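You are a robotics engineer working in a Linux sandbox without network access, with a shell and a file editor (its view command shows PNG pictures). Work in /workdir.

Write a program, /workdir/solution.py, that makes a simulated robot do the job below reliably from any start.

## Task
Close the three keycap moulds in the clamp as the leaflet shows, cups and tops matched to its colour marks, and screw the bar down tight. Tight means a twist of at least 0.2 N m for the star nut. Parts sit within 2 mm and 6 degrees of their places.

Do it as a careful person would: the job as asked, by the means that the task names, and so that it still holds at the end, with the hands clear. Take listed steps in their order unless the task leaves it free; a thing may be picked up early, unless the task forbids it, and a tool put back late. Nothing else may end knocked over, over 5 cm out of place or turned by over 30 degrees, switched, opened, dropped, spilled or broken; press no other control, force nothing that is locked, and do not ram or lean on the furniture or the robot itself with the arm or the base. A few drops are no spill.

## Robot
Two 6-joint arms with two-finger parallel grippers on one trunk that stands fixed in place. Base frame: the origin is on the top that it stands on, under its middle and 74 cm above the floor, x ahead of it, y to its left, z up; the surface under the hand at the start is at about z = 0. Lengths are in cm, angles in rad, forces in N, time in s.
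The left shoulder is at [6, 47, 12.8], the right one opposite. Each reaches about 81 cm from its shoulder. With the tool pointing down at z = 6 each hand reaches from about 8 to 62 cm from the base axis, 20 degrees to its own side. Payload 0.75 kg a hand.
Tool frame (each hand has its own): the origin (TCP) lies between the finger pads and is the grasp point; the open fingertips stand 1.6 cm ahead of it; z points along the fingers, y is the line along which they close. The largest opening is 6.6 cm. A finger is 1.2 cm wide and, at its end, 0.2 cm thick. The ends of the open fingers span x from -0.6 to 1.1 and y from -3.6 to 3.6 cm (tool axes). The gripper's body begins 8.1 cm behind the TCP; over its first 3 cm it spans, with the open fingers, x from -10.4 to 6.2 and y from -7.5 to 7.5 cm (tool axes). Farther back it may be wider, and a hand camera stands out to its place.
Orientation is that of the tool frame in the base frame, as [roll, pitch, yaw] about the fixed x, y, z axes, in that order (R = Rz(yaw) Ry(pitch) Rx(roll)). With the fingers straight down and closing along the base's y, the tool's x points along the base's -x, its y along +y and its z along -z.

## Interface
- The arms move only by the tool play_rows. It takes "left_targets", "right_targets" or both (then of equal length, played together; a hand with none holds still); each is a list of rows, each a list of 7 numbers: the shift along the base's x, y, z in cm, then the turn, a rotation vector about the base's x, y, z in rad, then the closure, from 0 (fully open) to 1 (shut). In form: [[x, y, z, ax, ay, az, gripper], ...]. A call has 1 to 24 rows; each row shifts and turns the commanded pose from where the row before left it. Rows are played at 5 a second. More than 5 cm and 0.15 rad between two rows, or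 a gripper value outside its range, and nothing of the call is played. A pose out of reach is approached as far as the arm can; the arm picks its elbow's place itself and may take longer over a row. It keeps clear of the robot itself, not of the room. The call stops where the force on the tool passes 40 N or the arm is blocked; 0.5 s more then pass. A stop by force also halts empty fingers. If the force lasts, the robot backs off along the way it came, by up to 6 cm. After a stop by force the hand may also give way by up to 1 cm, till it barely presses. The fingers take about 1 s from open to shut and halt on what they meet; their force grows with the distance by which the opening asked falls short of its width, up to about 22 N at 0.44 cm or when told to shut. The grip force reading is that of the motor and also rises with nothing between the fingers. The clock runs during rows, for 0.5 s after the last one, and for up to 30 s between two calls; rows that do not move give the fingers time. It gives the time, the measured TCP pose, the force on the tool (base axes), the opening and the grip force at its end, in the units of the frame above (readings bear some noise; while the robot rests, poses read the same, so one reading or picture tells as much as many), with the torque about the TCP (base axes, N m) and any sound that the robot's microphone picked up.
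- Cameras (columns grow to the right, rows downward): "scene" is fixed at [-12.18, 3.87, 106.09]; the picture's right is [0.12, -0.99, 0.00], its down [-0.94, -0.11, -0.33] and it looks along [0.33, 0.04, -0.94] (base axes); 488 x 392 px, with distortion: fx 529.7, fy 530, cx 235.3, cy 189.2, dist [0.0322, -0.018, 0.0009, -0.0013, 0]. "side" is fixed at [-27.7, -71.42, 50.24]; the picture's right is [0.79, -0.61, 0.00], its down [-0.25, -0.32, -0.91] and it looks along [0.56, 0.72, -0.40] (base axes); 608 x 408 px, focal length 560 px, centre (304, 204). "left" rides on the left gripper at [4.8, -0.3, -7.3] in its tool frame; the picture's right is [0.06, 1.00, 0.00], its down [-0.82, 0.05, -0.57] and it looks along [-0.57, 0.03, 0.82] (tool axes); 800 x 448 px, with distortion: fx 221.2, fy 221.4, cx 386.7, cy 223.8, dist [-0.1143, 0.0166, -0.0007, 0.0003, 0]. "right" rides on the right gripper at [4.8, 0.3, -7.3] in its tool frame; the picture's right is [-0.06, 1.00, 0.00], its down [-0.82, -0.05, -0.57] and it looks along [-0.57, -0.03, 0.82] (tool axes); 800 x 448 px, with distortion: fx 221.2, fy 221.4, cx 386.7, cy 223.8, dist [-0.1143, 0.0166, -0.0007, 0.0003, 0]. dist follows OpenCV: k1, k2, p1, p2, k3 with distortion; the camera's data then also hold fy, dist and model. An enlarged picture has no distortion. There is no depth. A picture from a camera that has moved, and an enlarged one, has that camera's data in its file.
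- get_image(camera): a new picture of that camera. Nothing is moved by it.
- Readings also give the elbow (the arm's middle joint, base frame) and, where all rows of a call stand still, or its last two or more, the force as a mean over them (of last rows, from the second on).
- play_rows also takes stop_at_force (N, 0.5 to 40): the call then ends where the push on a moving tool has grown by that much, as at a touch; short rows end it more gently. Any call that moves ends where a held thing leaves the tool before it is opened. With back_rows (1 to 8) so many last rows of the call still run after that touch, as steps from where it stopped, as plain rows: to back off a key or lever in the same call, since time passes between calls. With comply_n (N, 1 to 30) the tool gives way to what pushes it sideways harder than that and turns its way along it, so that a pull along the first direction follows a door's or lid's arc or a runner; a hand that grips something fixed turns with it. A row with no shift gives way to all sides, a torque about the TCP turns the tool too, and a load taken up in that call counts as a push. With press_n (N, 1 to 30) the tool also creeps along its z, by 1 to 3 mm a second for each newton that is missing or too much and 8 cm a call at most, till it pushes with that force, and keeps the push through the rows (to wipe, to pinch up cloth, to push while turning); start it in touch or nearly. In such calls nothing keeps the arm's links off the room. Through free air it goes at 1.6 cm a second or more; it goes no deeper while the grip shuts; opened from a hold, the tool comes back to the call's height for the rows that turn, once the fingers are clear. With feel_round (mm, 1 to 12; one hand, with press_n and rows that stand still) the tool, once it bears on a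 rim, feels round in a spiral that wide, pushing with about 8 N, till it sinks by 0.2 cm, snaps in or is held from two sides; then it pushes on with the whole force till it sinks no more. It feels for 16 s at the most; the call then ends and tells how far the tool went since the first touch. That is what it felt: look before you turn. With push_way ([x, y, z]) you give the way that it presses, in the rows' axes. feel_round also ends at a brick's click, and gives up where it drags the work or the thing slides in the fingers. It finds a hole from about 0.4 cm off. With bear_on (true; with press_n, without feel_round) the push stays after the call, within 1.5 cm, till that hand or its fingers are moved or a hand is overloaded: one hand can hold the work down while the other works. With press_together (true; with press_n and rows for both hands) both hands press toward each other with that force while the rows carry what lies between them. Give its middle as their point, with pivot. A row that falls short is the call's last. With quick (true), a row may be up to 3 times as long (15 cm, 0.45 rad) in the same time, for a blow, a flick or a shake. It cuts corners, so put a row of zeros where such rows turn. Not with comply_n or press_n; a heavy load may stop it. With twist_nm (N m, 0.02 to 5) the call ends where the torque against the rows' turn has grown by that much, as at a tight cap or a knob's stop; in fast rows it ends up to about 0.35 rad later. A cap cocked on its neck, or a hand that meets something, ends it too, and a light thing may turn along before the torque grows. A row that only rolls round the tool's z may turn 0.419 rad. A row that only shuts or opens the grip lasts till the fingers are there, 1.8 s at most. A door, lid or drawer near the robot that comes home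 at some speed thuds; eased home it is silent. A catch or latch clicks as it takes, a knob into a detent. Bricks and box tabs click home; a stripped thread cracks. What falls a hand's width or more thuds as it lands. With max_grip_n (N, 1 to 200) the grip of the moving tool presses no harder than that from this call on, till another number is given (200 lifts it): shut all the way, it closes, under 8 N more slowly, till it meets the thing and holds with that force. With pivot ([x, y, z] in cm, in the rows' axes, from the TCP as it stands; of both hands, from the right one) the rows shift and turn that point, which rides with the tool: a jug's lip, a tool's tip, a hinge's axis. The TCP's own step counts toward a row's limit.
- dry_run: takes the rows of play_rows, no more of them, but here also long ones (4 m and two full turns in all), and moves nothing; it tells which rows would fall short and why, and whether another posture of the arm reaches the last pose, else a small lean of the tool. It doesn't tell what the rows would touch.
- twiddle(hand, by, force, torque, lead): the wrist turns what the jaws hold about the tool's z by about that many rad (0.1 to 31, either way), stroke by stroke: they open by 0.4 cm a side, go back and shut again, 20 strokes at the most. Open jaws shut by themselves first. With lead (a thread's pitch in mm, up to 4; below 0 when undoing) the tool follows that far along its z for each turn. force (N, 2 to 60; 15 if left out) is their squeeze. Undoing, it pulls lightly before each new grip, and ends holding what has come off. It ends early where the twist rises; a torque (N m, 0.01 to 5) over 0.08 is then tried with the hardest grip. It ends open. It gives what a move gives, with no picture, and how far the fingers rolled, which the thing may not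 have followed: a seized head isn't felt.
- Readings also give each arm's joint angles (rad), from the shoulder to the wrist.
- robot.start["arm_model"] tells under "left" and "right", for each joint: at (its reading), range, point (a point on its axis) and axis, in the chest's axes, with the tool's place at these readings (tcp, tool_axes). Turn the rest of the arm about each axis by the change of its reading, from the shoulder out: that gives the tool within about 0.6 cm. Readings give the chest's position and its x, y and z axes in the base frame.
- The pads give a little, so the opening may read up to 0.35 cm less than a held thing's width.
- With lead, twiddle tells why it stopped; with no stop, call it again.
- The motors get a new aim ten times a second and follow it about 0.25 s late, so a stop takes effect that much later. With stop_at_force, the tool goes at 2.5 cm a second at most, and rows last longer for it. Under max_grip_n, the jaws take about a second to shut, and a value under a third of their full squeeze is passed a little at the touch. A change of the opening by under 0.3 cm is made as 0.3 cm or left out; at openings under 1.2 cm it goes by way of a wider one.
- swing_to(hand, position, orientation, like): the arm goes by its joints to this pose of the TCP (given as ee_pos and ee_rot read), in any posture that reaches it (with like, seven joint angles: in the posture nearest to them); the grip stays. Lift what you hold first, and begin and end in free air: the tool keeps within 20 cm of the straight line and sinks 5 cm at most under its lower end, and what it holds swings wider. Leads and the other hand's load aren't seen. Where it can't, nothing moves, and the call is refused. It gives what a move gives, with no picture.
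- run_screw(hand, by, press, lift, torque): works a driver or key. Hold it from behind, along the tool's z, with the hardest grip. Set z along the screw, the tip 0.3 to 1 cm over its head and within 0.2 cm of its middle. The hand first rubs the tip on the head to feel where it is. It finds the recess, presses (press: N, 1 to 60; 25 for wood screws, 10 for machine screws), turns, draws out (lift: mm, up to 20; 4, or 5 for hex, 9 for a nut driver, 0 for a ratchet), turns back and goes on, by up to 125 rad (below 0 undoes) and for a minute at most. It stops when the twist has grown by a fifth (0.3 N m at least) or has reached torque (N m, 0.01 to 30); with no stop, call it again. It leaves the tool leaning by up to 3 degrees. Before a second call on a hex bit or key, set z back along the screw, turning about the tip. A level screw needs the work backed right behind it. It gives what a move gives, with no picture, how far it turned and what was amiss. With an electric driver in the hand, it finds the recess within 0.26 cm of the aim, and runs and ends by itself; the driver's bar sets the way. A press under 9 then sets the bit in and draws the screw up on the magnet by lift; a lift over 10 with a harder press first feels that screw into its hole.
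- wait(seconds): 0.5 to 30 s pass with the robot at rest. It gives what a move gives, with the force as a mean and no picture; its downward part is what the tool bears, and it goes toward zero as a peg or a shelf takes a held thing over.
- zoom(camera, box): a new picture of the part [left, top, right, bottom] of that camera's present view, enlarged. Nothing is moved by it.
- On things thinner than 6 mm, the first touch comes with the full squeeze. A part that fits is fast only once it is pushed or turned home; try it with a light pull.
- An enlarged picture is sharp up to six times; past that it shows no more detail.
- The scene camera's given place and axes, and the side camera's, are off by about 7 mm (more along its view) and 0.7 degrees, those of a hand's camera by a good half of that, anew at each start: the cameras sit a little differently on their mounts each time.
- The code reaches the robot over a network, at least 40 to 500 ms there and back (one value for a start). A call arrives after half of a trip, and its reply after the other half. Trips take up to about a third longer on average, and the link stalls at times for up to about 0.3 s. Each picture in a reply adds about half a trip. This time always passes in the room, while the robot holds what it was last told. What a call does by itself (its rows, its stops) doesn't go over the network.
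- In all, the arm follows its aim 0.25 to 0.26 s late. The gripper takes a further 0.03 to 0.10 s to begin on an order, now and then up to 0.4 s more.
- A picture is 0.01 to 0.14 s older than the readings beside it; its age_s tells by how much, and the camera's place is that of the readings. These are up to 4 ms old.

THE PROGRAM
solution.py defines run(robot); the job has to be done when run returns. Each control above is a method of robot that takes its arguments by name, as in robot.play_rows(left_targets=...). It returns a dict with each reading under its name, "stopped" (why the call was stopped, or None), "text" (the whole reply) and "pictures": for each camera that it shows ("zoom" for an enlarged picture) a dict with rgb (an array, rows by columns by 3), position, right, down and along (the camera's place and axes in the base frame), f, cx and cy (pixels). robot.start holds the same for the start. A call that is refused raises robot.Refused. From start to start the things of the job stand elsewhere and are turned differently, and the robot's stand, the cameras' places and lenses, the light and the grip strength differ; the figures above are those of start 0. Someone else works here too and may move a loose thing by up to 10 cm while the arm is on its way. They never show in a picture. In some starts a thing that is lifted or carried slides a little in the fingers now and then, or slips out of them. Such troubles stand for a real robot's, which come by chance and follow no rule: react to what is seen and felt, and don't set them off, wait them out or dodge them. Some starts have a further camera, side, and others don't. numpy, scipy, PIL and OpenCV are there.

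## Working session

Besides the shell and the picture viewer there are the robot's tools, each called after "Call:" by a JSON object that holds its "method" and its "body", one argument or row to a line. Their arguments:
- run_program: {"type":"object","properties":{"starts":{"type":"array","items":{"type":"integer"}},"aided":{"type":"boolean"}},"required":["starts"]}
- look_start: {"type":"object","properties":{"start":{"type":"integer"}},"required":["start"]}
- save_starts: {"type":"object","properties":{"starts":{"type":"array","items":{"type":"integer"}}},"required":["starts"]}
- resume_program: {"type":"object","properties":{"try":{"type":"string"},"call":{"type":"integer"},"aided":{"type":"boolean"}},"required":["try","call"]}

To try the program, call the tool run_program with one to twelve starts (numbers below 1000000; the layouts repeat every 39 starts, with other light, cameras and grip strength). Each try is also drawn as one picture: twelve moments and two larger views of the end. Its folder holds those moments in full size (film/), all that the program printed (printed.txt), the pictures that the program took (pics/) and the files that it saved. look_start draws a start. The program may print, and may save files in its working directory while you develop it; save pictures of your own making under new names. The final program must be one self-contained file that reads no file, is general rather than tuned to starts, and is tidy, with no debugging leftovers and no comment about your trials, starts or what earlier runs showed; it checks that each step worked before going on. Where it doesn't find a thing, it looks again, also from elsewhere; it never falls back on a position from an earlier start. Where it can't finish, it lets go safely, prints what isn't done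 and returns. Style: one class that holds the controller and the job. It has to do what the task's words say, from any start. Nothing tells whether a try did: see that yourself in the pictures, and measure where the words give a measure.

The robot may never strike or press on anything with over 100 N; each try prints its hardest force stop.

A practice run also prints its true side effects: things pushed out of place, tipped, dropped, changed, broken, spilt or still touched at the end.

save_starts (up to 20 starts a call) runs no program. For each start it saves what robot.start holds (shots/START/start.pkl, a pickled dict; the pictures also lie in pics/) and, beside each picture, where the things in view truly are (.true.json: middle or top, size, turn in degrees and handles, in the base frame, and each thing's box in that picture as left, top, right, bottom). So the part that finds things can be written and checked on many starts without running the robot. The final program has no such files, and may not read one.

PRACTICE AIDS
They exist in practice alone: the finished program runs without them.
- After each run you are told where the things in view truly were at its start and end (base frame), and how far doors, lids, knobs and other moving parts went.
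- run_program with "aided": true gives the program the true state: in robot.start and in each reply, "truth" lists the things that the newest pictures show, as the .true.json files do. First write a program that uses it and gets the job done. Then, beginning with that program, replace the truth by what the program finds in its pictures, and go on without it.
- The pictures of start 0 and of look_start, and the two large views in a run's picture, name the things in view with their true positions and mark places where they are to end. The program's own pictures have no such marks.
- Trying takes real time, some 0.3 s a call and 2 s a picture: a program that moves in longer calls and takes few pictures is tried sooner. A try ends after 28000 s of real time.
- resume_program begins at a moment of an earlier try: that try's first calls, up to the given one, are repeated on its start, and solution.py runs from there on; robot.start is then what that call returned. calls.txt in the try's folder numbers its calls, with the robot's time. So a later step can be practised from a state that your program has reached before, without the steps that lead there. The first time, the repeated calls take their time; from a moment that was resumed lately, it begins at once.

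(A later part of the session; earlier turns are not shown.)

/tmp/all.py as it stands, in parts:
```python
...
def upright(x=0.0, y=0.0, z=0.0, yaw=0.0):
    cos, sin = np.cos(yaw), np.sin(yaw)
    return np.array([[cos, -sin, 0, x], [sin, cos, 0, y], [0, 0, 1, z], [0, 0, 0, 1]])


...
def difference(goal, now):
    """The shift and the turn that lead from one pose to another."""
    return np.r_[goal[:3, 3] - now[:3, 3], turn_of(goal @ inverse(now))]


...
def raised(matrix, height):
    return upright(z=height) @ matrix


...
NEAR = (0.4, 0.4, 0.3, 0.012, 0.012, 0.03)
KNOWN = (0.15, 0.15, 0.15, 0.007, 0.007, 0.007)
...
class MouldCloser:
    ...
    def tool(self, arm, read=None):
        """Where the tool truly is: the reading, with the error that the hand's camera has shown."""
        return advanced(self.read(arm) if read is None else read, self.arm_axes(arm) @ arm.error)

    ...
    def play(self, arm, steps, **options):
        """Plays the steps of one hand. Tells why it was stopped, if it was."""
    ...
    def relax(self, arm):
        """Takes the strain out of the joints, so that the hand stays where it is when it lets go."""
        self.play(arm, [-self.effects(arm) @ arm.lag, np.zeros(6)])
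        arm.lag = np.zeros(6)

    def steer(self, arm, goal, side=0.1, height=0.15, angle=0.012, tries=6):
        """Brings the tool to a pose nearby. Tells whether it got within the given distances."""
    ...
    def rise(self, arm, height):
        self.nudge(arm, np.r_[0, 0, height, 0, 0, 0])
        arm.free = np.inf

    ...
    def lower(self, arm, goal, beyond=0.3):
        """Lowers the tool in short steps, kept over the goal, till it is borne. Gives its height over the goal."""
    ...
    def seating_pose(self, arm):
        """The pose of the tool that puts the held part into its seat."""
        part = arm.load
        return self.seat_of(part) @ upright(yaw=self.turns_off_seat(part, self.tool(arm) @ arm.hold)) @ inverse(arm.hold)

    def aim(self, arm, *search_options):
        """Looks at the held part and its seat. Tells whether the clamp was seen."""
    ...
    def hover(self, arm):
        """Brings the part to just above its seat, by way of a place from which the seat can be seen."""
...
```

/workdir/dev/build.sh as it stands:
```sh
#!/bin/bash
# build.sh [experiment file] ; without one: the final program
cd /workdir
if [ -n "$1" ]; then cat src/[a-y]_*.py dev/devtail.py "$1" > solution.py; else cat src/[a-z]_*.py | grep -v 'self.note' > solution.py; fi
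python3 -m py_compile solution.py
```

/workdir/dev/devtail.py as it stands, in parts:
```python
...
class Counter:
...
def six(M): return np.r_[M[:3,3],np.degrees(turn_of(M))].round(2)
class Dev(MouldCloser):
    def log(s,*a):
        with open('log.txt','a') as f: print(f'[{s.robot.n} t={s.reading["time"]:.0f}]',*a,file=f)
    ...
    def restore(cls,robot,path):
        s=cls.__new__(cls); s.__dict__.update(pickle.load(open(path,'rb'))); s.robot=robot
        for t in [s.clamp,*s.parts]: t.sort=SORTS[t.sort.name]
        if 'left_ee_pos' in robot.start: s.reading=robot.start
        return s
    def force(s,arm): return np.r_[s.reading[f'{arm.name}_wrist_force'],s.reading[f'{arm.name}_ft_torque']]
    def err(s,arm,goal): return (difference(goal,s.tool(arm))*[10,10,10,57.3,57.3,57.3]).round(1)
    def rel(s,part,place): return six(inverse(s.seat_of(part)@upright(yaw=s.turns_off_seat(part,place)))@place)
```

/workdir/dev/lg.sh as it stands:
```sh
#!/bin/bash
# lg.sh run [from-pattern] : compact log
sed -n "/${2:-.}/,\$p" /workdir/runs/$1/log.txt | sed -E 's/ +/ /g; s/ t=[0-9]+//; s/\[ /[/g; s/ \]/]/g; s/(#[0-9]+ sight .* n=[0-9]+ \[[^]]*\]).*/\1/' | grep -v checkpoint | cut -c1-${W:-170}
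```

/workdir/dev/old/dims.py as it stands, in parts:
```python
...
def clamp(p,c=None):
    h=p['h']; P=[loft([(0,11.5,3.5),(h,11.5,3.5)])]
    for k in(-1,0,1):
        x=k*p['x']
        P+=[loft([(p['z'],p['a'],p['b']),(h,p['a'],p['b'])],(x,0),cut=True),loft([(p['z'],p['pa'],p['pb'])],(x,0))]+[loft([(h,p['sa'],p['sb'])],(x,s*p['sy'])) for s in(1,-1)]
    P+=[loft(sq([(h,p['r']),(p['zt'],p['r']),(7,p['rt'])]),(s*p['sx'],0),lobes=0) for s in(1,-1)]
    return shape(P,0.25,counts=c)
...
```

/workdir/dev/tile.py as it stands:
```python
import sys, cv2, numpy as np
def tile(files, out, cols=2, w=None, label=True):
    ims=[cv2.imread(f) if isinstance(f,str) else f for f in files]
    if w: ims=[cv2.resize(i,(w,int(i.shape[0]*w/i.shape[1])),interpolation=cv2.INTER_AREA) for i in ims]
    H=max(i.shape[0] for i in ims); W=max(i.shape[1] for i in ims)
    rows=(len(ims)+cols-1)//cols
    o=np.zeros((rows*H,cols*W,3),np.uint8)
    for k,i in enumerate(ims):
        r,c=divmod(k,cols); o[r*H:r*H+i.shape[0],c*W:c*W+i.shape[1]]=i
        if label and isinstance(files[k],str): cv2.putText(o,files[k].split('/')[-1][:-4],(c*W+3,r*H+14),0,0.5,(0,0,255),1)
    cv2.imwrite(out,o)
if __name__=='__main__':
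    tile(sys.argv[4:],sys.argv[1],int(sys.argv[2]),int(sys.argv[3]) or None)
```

```bash
cd /workdir; W=330 dev/lg.sh 044_start50 | head -150
```

```text
[493] #118 sight clamp [20.02 7.15 -0.19 0.86 0.98 92.37] q=0.81 n=398 [0.4 0.19 0.52 0.32 0.53 0.23]
[497] #119 sight clamp [20.27 7.18 0.25 -0.02 -0.22 92.13] q=0.86 n=224 [0.16 0.62 0.52 0.32 0.35 0.14]
[505] TRIAL feel (0.2, 0, 0) 2.4111046447487103 [-0.9 0.4 -24.1 0.4 0.1 0.2] [-0.4 0.6 9. 0.07 0.08 -0.05]
[506] stopped stopped in row 2 (left hand): it sank and bears again, or is held from two sides; the commanded pose is now the measured one 2.94 [1. -0.8 4.6 0.05 0.06 0.08]
[506] felt 12.0 [1.4 1.2 -3.2 1.3 -0.1 -1.3] [1. -0.8 4.6 0.05 0.06 0.08] ["left joints allow a turn about the tool's z of: [2.618, -3.316]", 'the left tool went since the first touch: [-0.24, -0.06, -2.06]', 'stopped in row 2 (left hand): it sank and bears again, or is held from two sides; the commanded pose is now the measured
[507] felt 17.9 [1.2 1.9 2.2 2.6 0.2 -0.7] [-3.2 -4.3 9.8 0.16 0.16 -0.27] ["left joints allow a turn about the tool's z of: [2.618, -3.316]", 'the left tool went since the first touch: [0.0, 0.05, -0.31]']
[509] up [-6.5 -7.1 -37. 0.7 0. -1.9] [0.1 0.4 -5.9 -0.09 0.04 -0.04]
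[513] #120 sight clamp [20.27 7.24 -0.15 -0.2 -1.27 92.06] q=0.87 n=329 [0.41 0.23 0.54 0.36 0.49 0.17]
[518] #121 sight clamp [20.15 7.03 0.1 -0.03 0.08 92.27] q=0.95 n=174 [0.15 1.31 0.48 0.33 0.37 0.14]
[525] TRIAL feel (0, 0.2, 0) 2.380823237009192 [-0.6 1.1 -23.8 0.5 0.2 -0.2] [1.7 0.4 12.2 0.31 0.12 0.]
[526] stopped stopped in row 2 (left hand): it sank and bears again, or is held from two sides; the commanded pose is now the measured one 2.94 [0.8 -1.1 2.4 -0.04 0.03 0.03]
[526] felt 10.1 [3. -2.5 -0.9 3.9 1.3 0.2] [0.8 -1.1 2.4 -0.04 0.03 0.03] ["left joints allow a turn about the tool's z of: [2.618, -3.316]", 'the left tool went since the first touch: [-0.41, 0.36, -2.34]', 'stopped in row 2 (left hand): it sank and bears again, or is held from two sides; the commanded pose is now the measured 
[528] up [2.7 -3.2 -44.5 3.1 1. 0.3] [0.9 0.1 -5.8 -0.07 0.01 -0.06]
[532] #122 sight clamp [20.1 7.16 -0.13 -0.12 -0.07 92.05] q=0.84 n=356 [0.4 0.21 0.51 0.34 0.47 0.16]
[537] #123 sight clamp [20.19 7.05 0.2 -0.04 0.17 92.41] q=0.94 n=146 [0.16 1.46 0.47 0.34 0.36 0.15]
[542] TRIAL feel (-0.2, 0.1, 0.012) 2.3981000884168946 [-0.4 1.5 -24. 0.9 -0. -0.2] [0.2 0.8 8.3 0.32 0.1 0.04]
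[543] stopped stopped in row 2 (left hand): it sank and bears again, or is held from two sides; the commanded pose is now the measured one 2.94 [1. -1.3 3.3 0.23 -0.08 0.06]
[543] felt 17.2 [-0.2 -3.6 0.3 4. -0.4 -0.1] [1. -1.3 3.3 0.23 -0.08 0.06] ["left joints allow a turn about the tool's z of: [2.443, -3.491]", 'the left tool went since the first touch: [-0.1, 0.48, -2.47]', 'stopped in row 2 (left hand): it sank and bears again, or is held from two sides; the commanded pose is now the measured 
[545] up [-0.3 -4.8 -44.4 3.3 -0.7 -0.2] [0.3 0.4 -5.7 -0.06 -0.06 -0.06]
[549] #124 sight clamp [20.08 7.2 -0.19 0.29 -0.35 92.01] q=0.85 n=316 [0.37 0.22 0.47 0.35 0.46 0.16]
[553] #125 sight clamp [20.34 7.07 -0.01 -0.08 0.12 92.49] q=0.94 n=71 [0.42 1.5 1.45 0.39 0.38 0.26]
[557] TRIAL own (0.2, 0, 0) 2.6598900487513726 [-1. 1.6 -26.6 0.9 0.4 -0.3] [-0.9 0.9 9.9 0.1 0.01 0.01]
[558] w 0 [-0.2 -0.4 -26.7 1. 0.4 -0.3] [2.1 -6.2 0.2 0.03 0.02 0.05]
[559] w 1 [-0.1 -0.7 -26.7 1. 0.4 -0.3] [2.4 -6.8 -0.3 0.04 -0.05 0.07]
[560] w 2 [-0.1 -0.7 -26.7 1. 0.4 -0.3] [2.9 -7. -0.1 0.03 -0.02 0.01]
[561] w 3 [0.1 -1.2 -26.8 1. 0.5 -0.4] [3.3 -3.9 0.6 -0.11 0.04 -0.08]
[562] w 4 [0.3 -1.1 -26.7 0.9 0.5 -0.4] [-0.6 6.3 4.9 -0.1 0.04 -0.14]
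[563] w 5 [0.5 -0.1 -26.8 0.8 0.6 -0.5] [-0.6 7.7 5.8 -0.07 -0.06 -0.01]
[564] w 6 [-0. 1.3 -26.9 0.9 0.4 -0.5] [-3.8 7.1 6.6 0.1 -0.01 0.1]
[565] w 7 [0.1 0.6 -26.8 0.9 0.4 -0.5] [1.4 -6.5 1. 0.29 0.03 0.08]
[566] w 8 [0.2 -0.6 -26.7 0.9 0.4 -0.4] [1.8 -7.2 0.8 0.14 0.04 0.06]
[567] w 9 [0.4 -1.3 -26.5 0.9 0.4 -0.4] [1.6 -6.2 -2. -0.1 0. 0.08]
[568] w 10 [0.4 -1.3 -26.5 0.9 0.4 -0.4] [3.2 -4.8 0.2 0.06 0.07 -0.05]
[569] w 11 [0.3 1.5 -26.5 1. 0.5 -0.6] [-1.9 7.6 5.5 -0.03 -0.03 -0.04]
[570] w 12 [0.2 2. -26.6 1. 0.5 -0.6] [-1.2 8. 6.7 -0.03 -0.04 -0.04]
[571] w 13 [0.1 2.3 -26.6 0.9 0.3 -0.5] [-4.5 6.1 5.5 0.04 -0.03 0.12]
[572] w 14 [-0.6 1. -26.6 1.1 0.2 -0.3] [1.2 -7.1 1.6 0.27 0.07 0.04]
[573] w 15 [-0.8 -0.4 -26.6 1.1 0.2 -0.3] [1.8 -6.9 0. -0.08 -0.03 0.06]
[574] w 16 [-0.1 -3. -26.7 1.2 0.3 -0.4] [3.4 -7.5 0.4 0.24 0.05 -0.06]
[575] w 17 [-0. -2.8 -26.6 1.2 0.4 -0.4] [-2.4 7.1 6.3 0. 0.01 -0.11]
[576] w 18 [0.3 0.5 -26.6 1.2 0.4 -0.7] [-1.1 7.6 4.5 -0.14 -0.01 -0.03]
[577] w 19 [-0. 1.8 -26.6 1.2 0.4 -0.7] [-1.8 7.6 6.9 0.05 -0.03 -0.03]
[578] w 20 [-0.5 3. -26.6 1.2 0.2 -0.5] [-3.5 6.7 6.8 -0.04 -0.03 0.08]
[579] w 21 [-1.3 0.7 -26.8 0.9 0.3 -0.4] [2.4 -7.5 -0.9 -0.01 -0.01 0.07]
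[580] w 22 [-1.2 -2. -26.5 0.8 0.1 -0.2] [1.8 -7.8 -0.9 0.04 -0.01 0.1]
[581] w 23 [0.2 -4.2 -26.7 0.8 0.2 -0.4] [3.3 -5.6 -1.3 0. 0. -0.02]
[582] lowered 2.649890048751373 [0.1 0.1 -26.5 0.9 0.2 -0.3] [-1.7 5.5 10.9 0.28 0.06 0.06]
[583] w 0 [-0.1 0.2 -26.5 0.8 -0.1 -0.3] [-4.4 5.8 7.3 -0.01 -0.03 0.05]
[584] w 1 [-0.3 0.1 -26.6 0.8 -0.2 -0.2] [0.9 -5.3 0.7 -0.17 -0.05 0.05]
[585] w 2 [-0.3 -0.1 -26.6 0.8 -0.2 -0.2] [2. -6.3 0.6 -0.08 -0.03 0.05]
[586] w 3 [0.8 -2.4 -24.1 0.2 -0.3 -0.3] [3.9 -4.6 -2. 0.05 0.04 -0.07]
[591] lowered 0.37989004875137145 [0.2 0.6 -3.8 0.3 -0.1 -0.] [-1.1 0. 11.2 0.08 -0.06 0.28]
[592] w 0 [0.1 0.5 -3.5 0.4 -0. -0.] [-1.3 -1.6 11. 0.16 -0.08 0.29]
[593] w 1 [0. 0.2 -4.4 0.8 -0. -0.] [1.5 -7.9 -0.2 0.09 -0.1 0.15]
[594] w 2 [0. 0. -4.8 1.2 0.4 -0.] [2.3 -8.6 -0.2 0.17 0.07 0.05]
[595] w 3 [0.2 -0.1 -5.4 1.2 0.6 -0.] [3.2 -7.7 -0.1 0.16 0.05 -0.03]
[596] w 4 [0. 0. -4.6 1.2 0.6 -0.1] [-0.9 2.9 4.7 0. 0.07 -0.03]
[597] w 5 [0.1 0. -4.1 1.1 0.6 -0.1] [-0.1 3. 3.4 -0.06 -0.03 -0.06]
[598] w 6 [0.3 0.2 -3.9 0.9 0.5 -0.1] [-3.8 6.9 7.2 -0.1 -0.07 0.13]
[599] w 7 [0.2 0.2 -3.6 0.8 0.2 -0.1] [-3.8 4.2 4.3 0.2 -0.06 0.22]
[600] w 8 [0.1 0. -4.1 0.9 0.1 -0.] [0.2 -5.7 0.1 0.01 -0.11 0.22]
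[601] w 9 [-0.3 0. -4.7 1. 0.1 -0.] [0.9 -6.8 0.2 0.02 -0.02 0.12]
[602] w 10 [0. -0.2 -5. 1.2 0.5 -0.1] [4.7 -8.2 -0.9 0.21 0. -0.05]
[603] w 11 [0.3 -0.1 -4.3 1.1 0.6 -0.1] [-0.6 3.9 6.4 -0.13 -0.03 -0.08]
[604] w 12 [0.3 -0.1 -4.2 1. 0.6 -0.1] [-0.6 4.3 5.3 0.05 -0.05 -0.09]
[605] w 13 [0.1 0.1 -4. 0.7 0.1 -0.1] [-4.2 5.1 6.3 -0.09 -0.14 0.35]
[606] w 14 [0.1 0.1 -4. 0.7 -0.1 0.] [-2.4 5.2 5.9 0.08 -0.15 0.19]
[607] w 15 [0. 0. -4.8 0.8 -0.3 -0.] [1.2 -8.3 -1.2 0.09 -0.13 0.18]
[608] w 16 [-0.1 -0.3 -5.9 1.3 0.1 -0.] [1.6 -10.7 -1.8 0.17 -0.07 0.15]
[609] w 17 [0.1 -0.3 -6.2 1.4 0.3 -0.] [4.2 -10.3 -2. 0.22 -0.1 0.06]
[610] w 18 [0.3 -0.1 -4.8 1.2 0.3 -0.2] [0. 3.2 3.3 -0.17 -0.04 -0.11]
[611] w 19 [0.3 0. -4.2 1.1 0.3 -0.2] [-0.5 5.3 4. -0.17 -0.11 -0.04]
[612] w 20 [0. 0.6 -4. 0.6 -0.3 -0.] [-4.9 7.3 7.3 -0.12 -0.1 0.26]
[613] w 21 [-0.2 0.7 -4. 0.6 -0.6 0.] [-5. 7.5 8. -0.07 -0.13 0.18]
[614] w 22 [0.1 -0.1 -4.8 0.6 -0.5 -0.] [0.4 -7.6 -0.1 0.19 -0.01 0.19]
[615] w 23 [-0.2 -0.3 -6. 1.4 -0.4 0.1] [3.2 -9.8 -0.2 0.22 -0.03 0.17]
[617] lowered 0.15989004875137258 [-0.2 0.4 -1.6 0.7 0.2 -0.1] [-1.2 3.4 12. 0.16 -0.11 0.04]
[619] up [1.6 -4.7 -39.7 -0.9 -0.3 0.1] [-1. -0.9 -5.2 -0.02 -0.04 0.]
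[623] #126 sight clamp [20.07 7.16 -0.02 -0.24 -0.17 92.17] q=0.79 n=334 [0.36 0.23 0.39 0.38 0.45 0.15]
[628] #127 sight clamp [20.04 7.77 0.01 0.01 -0.01 92.13] q=0.94 n=27 [0.49 1.5 1.46 0.4 0.4 0.37]
[639] TRIAL own (0, 0.2, 0) 2.6470967484521193 [-1.2 1.1 -26.5 0.7 0.1 -0.5] [0. 2.3 7. -0.03 -0.05 0.06]
[640] w 0 [-1.2 1.1 -26.6 0.8 0.1 -0.3] [1.4 -5.1 -1.1 -0.07 -0.03 0.05]
[641] w 1 [-0.6 -0.7 -26.5 0.9 0.3 -0.3] [2.7 -7.7 -0.8 0.2 0.03 0.04]
[642] w 2 [-0.4 -1. -26.5 1. 0.4 -0.4] [3.9 -5.8 -0.5 0.1 0.05 -0.09]
[643] w 3 [-0.4 -1. -26.5 1.2 0.5 -0.4] [3.7 -4.6 1.2 0.22 0.06 -0.14]
[644] w 4 [-0.1 -0.9 -26.4 1.2 0.4 -0.4] [-1.3 7.4 4.6 0.02 -0.11 -0.1]
[645] w 5 [-0.3 0. -26.3 1.2 0.3 -0.4] [-0.7 7.5 5.5 -0.05 -0.12 -0.11]
[646] w 6 [-0.3 0. -26.3 1.2 0.3 -0.4] [-1.3 7.4 5.6 0.03 -0.12 -0.12]
[647] w 7 [-0.3 0.9 -26.4 1.1 0. -0.5] [-2.8 4.2 5.7 0.12 -0.06 0.15]
[648] w 8 [-0.3 0.8 -26.5 1.1 -0. -0.5] [2.2 -5.4 0.2 0.11 0.02 0.12]
[649] w 9 [0.3 -0.9 -26.4 1.1 -0. -0.5] [1.6 -7.9 0.8 0.09 0.02 0.06]
[650] w 10 [0.7 -1.6 -26.5 1.2 0.2 -0.6] [4.4 -6.1 -1.3 0.04 0.04 -0.09]
[651] w 11 [1. -1.5 -26.4 1.2 0.3 -0.6] [-1. 7.1 4.7 -0.14 -0.03 -0.09]
[652] w 12 [0.7 0.9 -26.4 1.1 0.3 -0.7] [-2.9 7.5 6.4 0.01 -0.03 -0.03]
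[653] w 13 [0.5 1.5 -26.4 1.1 0. -0.6] [-3.6 5.6 4.9 -0.01 -0.08 0.09]
[654] w 14 [0.2 1.3 -26.4 1.1 0. -0.5] [1.3 -6.7 0. 0.21 -0.02 0.11]
[655] w 15 [-1.7 -0.3 -26.5 1.1 0. -0.5] [1.5 -7.1 -1.2 0. -0.04 0.05]
[656] w 16 [-0.6 -2.8 -25.2 0.7 0. -0.6] [3.3 -5.2 -2.3 -0.07 0. 0.01]
[657] w 17 [0.7 -2.1 -23.9 0.6 0.1 -0.6] [0.9 2.3 1.6 0.03 0.04 -0.07]
[663] lowered 0.37709674845211794 [-0.6 -0.1 -3.8 0.4 0.4 -0.1] [0.4 4.8 8.8 -0.04 0.01 -0.05]
[664] w 0 [-0.6 0. -3.6 0.2 0.2 -0.] [-3.6 8.9 7.8 0.05 -0.02 -0.01]
[665] w 1 [-0.7 -0.1 -4.1 0.2 0.2 -0.] [2.3 -1.3 1.9 -0.01 -0.02 0.01]
[666] w 2 [-0.6 -0.5 -4.9 0.4 0.3 -0.1] [4.3 -3.4 1.3 0.1 -0.1 -0.09]
[667] w 3 [-0.3 -0.5 -5.7 0.5 0.3 -0.2] [4.4 -5.8 0.7 0.14 -0.08 -0.12]
[668] w 4 [-0.1 -0.4 -4.8 0.4 0.4 -0.4] [0.1 4.3 4.6 0.17 -0.08 -0.03]
[669] w 5 [-0.1 -0.2 -4.2 0.4 0.3 -0.4] [-0.1 6.5 7.5 0.33 -0.09 0.07]
[670] w 6 [-0.2 -0.2 -3.8 0.3 0.1 -0.4] [-3.4 9.1 6.3 -0.17 -0.09 -0.06]
[671] w 7 [-0.4 -0.1 -3.7 0.1 -0.4 -0.3] [-2.8 8.4 6.8 -0.16 -0.16 0.15]
[672] w 8 [-0.5 -0.2 -4.2 0.2 -0.3 -0.3] [0.1 -2.9 0.2 0.16 -0.11 0.19]
[673] w 9 [-0.7 -0.4 -5.1 0.3 -0.3 -0.2] [3.5 -6.2 0.7 0.11 -0.05 0.13]
[674] w 10 [-0.2 -0.6 -5.5 0.6 0. -0.3] [4.9 -6.3 -0.4 0.02 0. 0.01]
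[675] w 11 [0. -0.2 -4.9 0.5 0.4 -0.4] [1.2 5.8 6.4 0.14 -0.01 -0.12]
[676] w 12 [-0.1 0. -4.2 0.3 0.3 -0.4] [0.2 7.6 6.4 0.16 -0.08 -0.05]
[677] w 13 [-0.3 0. -3.7 0. 0.1 -0.3] [-3. 11.5 9.4 -0.15 -0.12 0.04]
[678] w 14 [-0.5 -0.1 -3.5 -0.1 -0.3 -0.2] [-2.5 9.3 7.9 -0.05 -0.18 0.14]
[679] w 15 [-0.7 0.1 -4.2 -0. -0.2 -0.2] [1.8 -0.9 1.7 -0.01 -0.1 0.05]
[680] w 16 [-0.4 -0.5 -5. 0.7 0.1 -0.1] [2.7 -5.2 -0.5 0.11 -0.09 0.15]
[681] w 17 [0. -0.7 -5.5 0.9 0.6 -0.2] [6.3 -4.8 -0.5 0.03 -0.01 -0.1]
[682] w 18 [0. -0.4 -5. 0.9 0.6 -0.2] [2.4 7.7 8.7 0.31 0. -0.23]
[683] w 19 [-0.1 0.1 -3.9 0.4 0.4 -0.3] [-0.3 11.9 8.1 -0.11 -0.07 -0.16]
[684] w 20 [-0.1 0.2 -3.6 -0.1 0.2 -0.1] [-3.5 14.4 11.4 -0.1 -0.08 0.01]
[685] w 21 [-0.1 0.3 -3.5 -0.3 0.2 -0.1] [-2.7 9.5 8.3 0.22 -0.01 -0.03]
[686] w 22 [-0.2 -0.1 -4.4 0. 0.3 -0.1] [2.3 -2.9 1.5 0.14 0.05 0.11]
[687] w 23 [-0.1 -0.3 -5.6 0.3 0.6 -0.] [3.6 -6. -0.2 0.07 -0.01 0.04]
[688] lowered 0.3470967484521186 [-0.3 0.3 -3.5 0.5 0.2 0.1] [0.5 2.2 9.2 0.09 -0.04 0.01]
[689] w 0 [-0.4 0.3 -3.4 0.5 0.2 0.1] [-0.5 3.7 9.5 0.06 -0.1 0.11]
[690] w 1 [-0.4 0.2 -3.7 0.5 0.2 0.1] [1.4 -1.6 0.4 0.1 -0.06 0.13]
[691] w 2 [-0.4 0.1 -3.9 0.5 0.2 0.1] [3. -4.6 -0.4 -0.02 -0.12 0.16]
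[692] w 3 [-0.3 -0.1 -5.2 0.6 0.4 0.] [4.4 -4. 1.8 0.07 -0.05 0.02]
[693] w 4 [-0.2 -0.1 -5.7 0.7 0.5 -0.] [5.6 -2.4 3.3 0.1 -0.02 -0.07]
[694] w 5 [-0.1 0.3 -3.7 0.4 0.3 -0.1] [0.5 6.8 6.2 0.03 -0.12 -0.05]
[695] w 6 [-0.2 0.4 -3.4 0. 0.1 0.1] [-1.9 9.2 9. -0.01 -0.08 0.01]
[696] w 7 [-0.2 0.4 -3.4 0. 0.1 0.1] [-2. 8. 8.5 0.03 -0.04 0.05]
[697] w 8 [-0.3 0.3 -3.8 0.1 0.1 0.2] [3. -6.8 0.9 0.1 -0.12 0.16]
[698] w 9 [-0.1 -0.9 -4.7 0.5 0.3 0.2] [3.1 -7.5 0.1 0.09 -0.03 0.09]
[699] w 10 [0. -0.8 -4.8 0.5 0.5 0.1] [5.7 -5.7 0.6 0. 0.06 -0.08]
[700] w 11 [-0.1 -0.2 -4.1 0.6 0.5 0.1] [3.4 2.2 6.2 0.25 -0.04 -0.15]
[701] w 12 [-0.1 0.2 -3.9 0.4 0.4 0.1] [-0.1 7.3 8.6 0.12 -0.1 -0.17]
[702] w 13 [-0.1 0.5 -3.6 0.2 0.2 0.1] [-0.7 7.7 8.5 0.01 0.02 0.02]
[703] w 14 [-0.2 0.5 -3.5 0.2 0.2 0.2] [-1.2 6.6 7.2 0.14 -0.12 0.1]
[704] w 15 [-0.5 0.5 -4.3 0.4 0.2 0.2] [1.9 -3.3 2.2 0.13 -0.01 0.12]
[705] w 16 [-0.1 0. -4.9 0.6 0.3 0.3] [3.6 -7.3 1. 0.11 0.01 0.12]
[706] w 17 [0.2 -0.9 -5.3 0.9 0.7 0.] [6.1 -7.1 -0.3 0.2 -0.04 -0.16]
[707] w 18 [0.1 -0.7 -3.7 0.6 0.6 -0.1] [1.7 4.8 4.5 0.18 0.03 -0.1]
[708] w 19 [0. -0.4 -3.4 0.5 0.5 -0.1] [-0.3 9.2 8.1 -0.04 -0.14 -0.14]
[709] w 20 [-0.2 0.7 -3.3 0.4 0.2 0.] [-3.4 12.5 10.2 -0.1 -0.11 0.12]
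[710] w 21 [-0.4 0.7 -3.3 0.2 -0.2 0.] [-3.3 9.7 9.7 0.06 -0.25 0.12]
[711] w 22 [-0.3 0.5 -4.2 0.7 -0.1 0.1] [2. -5.5 1.8 0.19 -0.06 0.19]
[712] w 23 [0. -0.8 -5.5 0.8 0.1 0.1] [4.5 -8.3 -1.1 0.21 0. 0.]
[713] lowered 0.3370967484521188 [0. 0. -3.4 0.8 0.3 0.1] [1. 2.3 10.7 -0.09 -0.09 -0.08]
```

```bash
cd /workdir; for r in 43 44 45 46 47 48 49 50 51 52 53 54; do echo -n "$r: "; grep -E "PLAN|hovering [123]|MISHAP" runs/041_start$r/log.txt | awk '{ if ($3=="PLAN") p=$4; else if ($3=="hovering") printf("%s-retry ",p); else printf("[%s %s %s] ",$5,$7,$8)}'; echo; done
cat > dev/x24.py <<'E'
OFFS=((0.4,0,0),(-0.4,0,0.008),(0.25,-0.15,-0.015),(0,0.35,0),(-0.3,-0.1,0))
def run(robot):
    import glob
    ck=sorted(glob.glob('/workdir/runs/041_start50/ck_heldbar*.pkl'))[0]
    s=Dev.restore(Counter(robot),ck); s.robot.n=int(ck.split('bar')[-1][:-4])
    arm=next(a for a in s.arms if a.load); entry=2.4
    note=s.note; s.note=lambda tag,*a: None if tag in('lower','hold','stopped','sight') else note(tag,*a)
    for off in OFFS:
        s.hover(arm); s.aim(arm,0.4,0.0,KNOWN)
        goal=s.seating_pose(arm)@upright(off[0],off[1],0,off[2])
        s.steer(arm, raised(goal, entry + 0.6), 0.07, 0.15, 0.006, tries=6)
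        left=s.lower(arm,goal,0.8); s.log('TRIAL',off,s.err(arm,goal),s.force(arm),six(s.clamp.place))
        for k in range(4):
            if left<0.1: break
            t=s.reading['time']
            st=s.play(arm,[np.zeros(6)]*2,press_n=8,feel_round=6)
            s.log('felt',round(s.reading['time']-t,1),s.err(arm,goal),s.force(arm),[l[-22:] for l in s.reading['text'].split('\n') if 'first touch' in l],(st or '')[29:75])
            left=-difference(goal,s.tool(arm))[2]
        s.aim(arm,0.4,0.0,NEAR); s.log('seen',s.rel(s.bar,s.tool(arm)@arm.hold))
        s.relax(arm); s.rise(arm,5-left); s.log('up',s.err(arm,goal),s.force(arm))
E
dev/build.sh dev/x24.py
```

```text
43: cup-retry cup-retry cup-retry top-retry 
44: cup-retry cup-retry cup-retry cup-retry cup-retry cup-retry cup-retry 
45: [cup not where] 
46: [cup not where] cup-retry [nut not in] [nut not in] [nut not in] [nut not in] [nut not in] [nut not in] [nut not in] [nut not in] [nut not in] [nut not in] 
47: cup-retry cup-retry cup-retry cup-retry cup-retry cup-retry top-retry bar-retry 
48: cup-retry [core not where] top-retry 
49: [cup not where] [bar not in] [clamp not where] [clamp not where] [clamp not where] [clamp not where] 
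50: cup-retry cup-retry bar-retry bar-retry bar-retry bar-retry bar-retry bar-retry bar-retry bar-retry bar-retry 
51: [cup not where] cup-retry cup-retry cup-retry [core not where] [core not where] nut-retry 
52: cup-retry cup-retry cup-retry [top not where] top-retry bar-retry bar-retry bar-retry [clamp not where] 
53: cup-retry cup-retry cup-retry [core not where] 
54: 
```

Call:
{"method": "resume_program", "body": {
  "try": "041_start50",
  "call": 489
}}

```text
start 50: the program crashed; ended at 893 s after 73 calls; force stops 0; side effects: none; picture: runs/045_start50/film.png
truly, at the start (base frame, cm): mould clamp middle [20.3, 7.4, 3.5], turned -88.0 degrees; mould cup middle [3.8, 20.3, 1.4], turned -129.0 degrees; mould cup middle [26.7, 39.1, 1.4], turned -122.0 degrees; mould cup middle [12.9, 11.2, 1.4], turned 176.0 degrees; stem core middle [15.5, -13.8, 1.2], turned 73.0 degrees; stem core middle [9.1, -11.7, 1.2], turned -27.0 degrees; stem core middle [34.9, -20.1, 1.2], turned -15.0 degrees; mould top middle [22.9, -19.0, 0.8], turned -145.0 degrees; mould top middle [12.1, -0.3, 0.8], turned 148.0 degrees; mould top middle [32.7, -7.7, 0.8], turned -178.0 degrees; pressure bar middle [30.2, 13.4, 0.5], turned -89.0 degrees; star nut middle [19.5, 25.1, 0.7], turned 166.0 degrees; star nut middle [22.9, -9.1, 0.7], turned 145.0 degrees; mould leaflet middle [45.2, 27.3, 13.3], turned -93.0 degrees; green t-shirt middle [64.6, -20.0, 0.2], its own corners (two of the hem, then the upper outer ends) [[82.9, -6.5, 0.2], [82.8, -33.4, 0.5], [55.9, -40.9, 0.3], [55.9, 0.9, 0.3]], the middle of its top edge [48.6, -20.0, 0.2], 100% lying open; folded green t-shirt middle [71.4, 13.5, 3.0], turned 91.0 degrees
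truly, at the end (base frame, cm): mould clamp middle [23.0, 9.8, 3.5], turned -52.0 degrees; mould cup middle [23.0, 9.8, 2.2], turned -52.0 degrees; mould cup middle [26.7, 5.1, 2.2], turned 128.0 degrees; mould cup middle [19.3, 14.5, 2.2], turned 128.0 degrees; stem core middle [26.7, 5.2, 3.1], turned 128.0 degrees; stem core middle [19.3, 14.5, 3.1], turned -141.0 degrees; mould top middle [26.7, 5.2, 3.8], turned -52.0 degrees; mould top middle [19.3, 14.5, 3.8], turned 129.0 degrees; mould top middle [23.1, 9.8, 3.8], turned 128.0 degrees; pressure bar middle [27.3, 11.7, 4.4], turned -78.0 degrees; star nut middle [19.5, 25.1, 0.7], turned 166.0 degrees; star nut middle [22.9, -9.1, 0.7], turned 145.0 degrees; mould leaflet middle [45.2, 27.3, 13.3], turned -93.0 degrees
Traceback (most recent call last):
  File "solution.py", line 1658, in run
    s.hover(arm); s.aim(arm,0.4,0.0,KNOWN)
    ~~~~~~~^^^^^
  File "solution.py", line 1336, in hover
    self.travel(arm, raised(tool, above) @ pose(aside))
    ~~~~~~~~~~~^^^^^^^^^^^^^^^^^^^^^^^^^^^^^^^^^^^^^^^^
  File "solution.py", line 844, in travel
    stopped = self.follow(arm, self.route(arm, goal))
  File "solution.py", line 774, in follow
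    stopped = self.play(arm, steps)
  File "solution.py", line 731, in play
    raise RuntimeError(f'the {arm.load.sort.name} is not in the {arm.name} hand')
RuntimeError: the bar is not in the left hand
```

```bash
cd /workdir; W=330 dev/lg.sh 045_start50 | head -50
```

```text
[502] TRIAL (0.4, 0, 0) [0.3 0.3 -24.2 0.4 0.1 -0.1] [-1.7 -0.1 10.4 0.29 0.03 0.12] [20.21 7.18 0. 0. 0. 92.17]
[503] felt 13.3 [2.8 5.8 -3.1 2. 0.8 -0.2] [-0.8 -0.7 4.5 0.04 -0.06 0.] [' [-0.26, -0.54, -2.13]'] it sank and bears again, or is held from two 
[504] felt 17.3 [2.6 4.1 2.1 4.1 1.2 -0.4] [0.1 -1.4 5.9 0.04 -0.06 0.21] ['ch: [0.0, 0.16, -0.53]'] 
[506] seen [0.24 0.13 0.01 -0.04 2.6 -0.3]
[508] up [5.5 -1.7 -36.6 2.2 -0.6 -0.2] [0.8 -1.6 -5.1 -0.05 0.02 0.02]
[524] TRIAL (-0.4, 0, 0.008) [-0.7 1.8 -23.3 0.4 0.3 0.3] [1.3 -0.4 10.1 0.34 0.14 0.01] [20.15 7.15 -0. 0. 0. 92.1]
[525] felt 13.3 [9.4 8.2 -9.4 3.3 0.5 -0.3] [-0.5 -1.9 3.7 0.16 0.04 -0.01] [' [-1.03, -0.67, -1.41]'] it sank and bears again, or is held from two 
[526] felt 17.3 [10.1 8.6 -7.6 4.4 0.2 0.7] [-5.2 3.4 8.9 -0.07 0.06 -0.08] [': [-0.08, -0.01, -0.2]'] 
[527] felt 14.1 [16. 6.8 4.1 4.8 1.8 0.5] [-0.4 -0.8 4.5 0.32 0.01 0.] [': [-0.61, 0.19, -1.17]'] it sank and bears again, or is held from two 
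[529] seen [0.22 1.61 -0.02 -2.37 4.42 -0.81]
[531] up [16.8 5.1 -44.5 4. 1.4 0.7] [0.2 -0.5 -5.9 -0.1 0. -0.04]
[548] TRIAL (0.25, -0.15, -0.015) [0.5 1.7 -11.7 0.8 -0.1 0.2] [1. -3.1 7.7 0.23 0.02 -0.07] [20.01 7.28 -0. 0. 0. 92.18]
[549] felt 17.0 [-2. 2.3 -9.1 -1. -0.1 0.6] [-1.6 10. 7.3 0.05 0.16 -0.42] [': [0.25, -0.05, -0.26]'] 
[550] felt 16.9 [-2.1 3.8 -7.3 -2. 0.1 -0.2] [3.2 7.4 9. 0.35 0.18 -0.45] [': [0.02, -0.14, -0.19]'] 
[551] felt 17.0 [-2.2 5.1 -6. -2.6 -1. -1.] [-4.5 11.3 6.1 0.28 0.05 -0.26] [': [0.02, -0.13, -0.13]'] 
[552] felt 16.9 [-2.7 4.1 -5.1 0.3 -1.5 -1.5] [-8. 7.2 12.7 -0.05 -0.05 -0.04] ['ch: [0.01, 0.08, -0.1]'] 
[554] seen [-0.9 0.14 1.05 0.94 -9.55 1.27]
[556] up [-13.5 -7.7 -21.1 -4.1 -2.3 -2.5] [1.7 -0.9 -22. -0.14 -0.01 -0.04]
```

```bash
cd /workdir; rm -f dev/t.png; python3 dev/tile.py dev/t.png 3 560 runs/041_start46/ov/123_*.jpg runs/041_start51/ov/153_*.jpg runs/041_start54/ov/124_*.jpg runs/041_start47/ov/148_*.jpg runs/041_start52/ov/137_*.jpg runs/041_start43/ov/125_*.jpg; rm -f dev/t2.png; python3 dev/tile.py dev/t2.png 2 800 runs/041_start43/ov/12[0-3]_*.jpg
```

```text
(no output)
```

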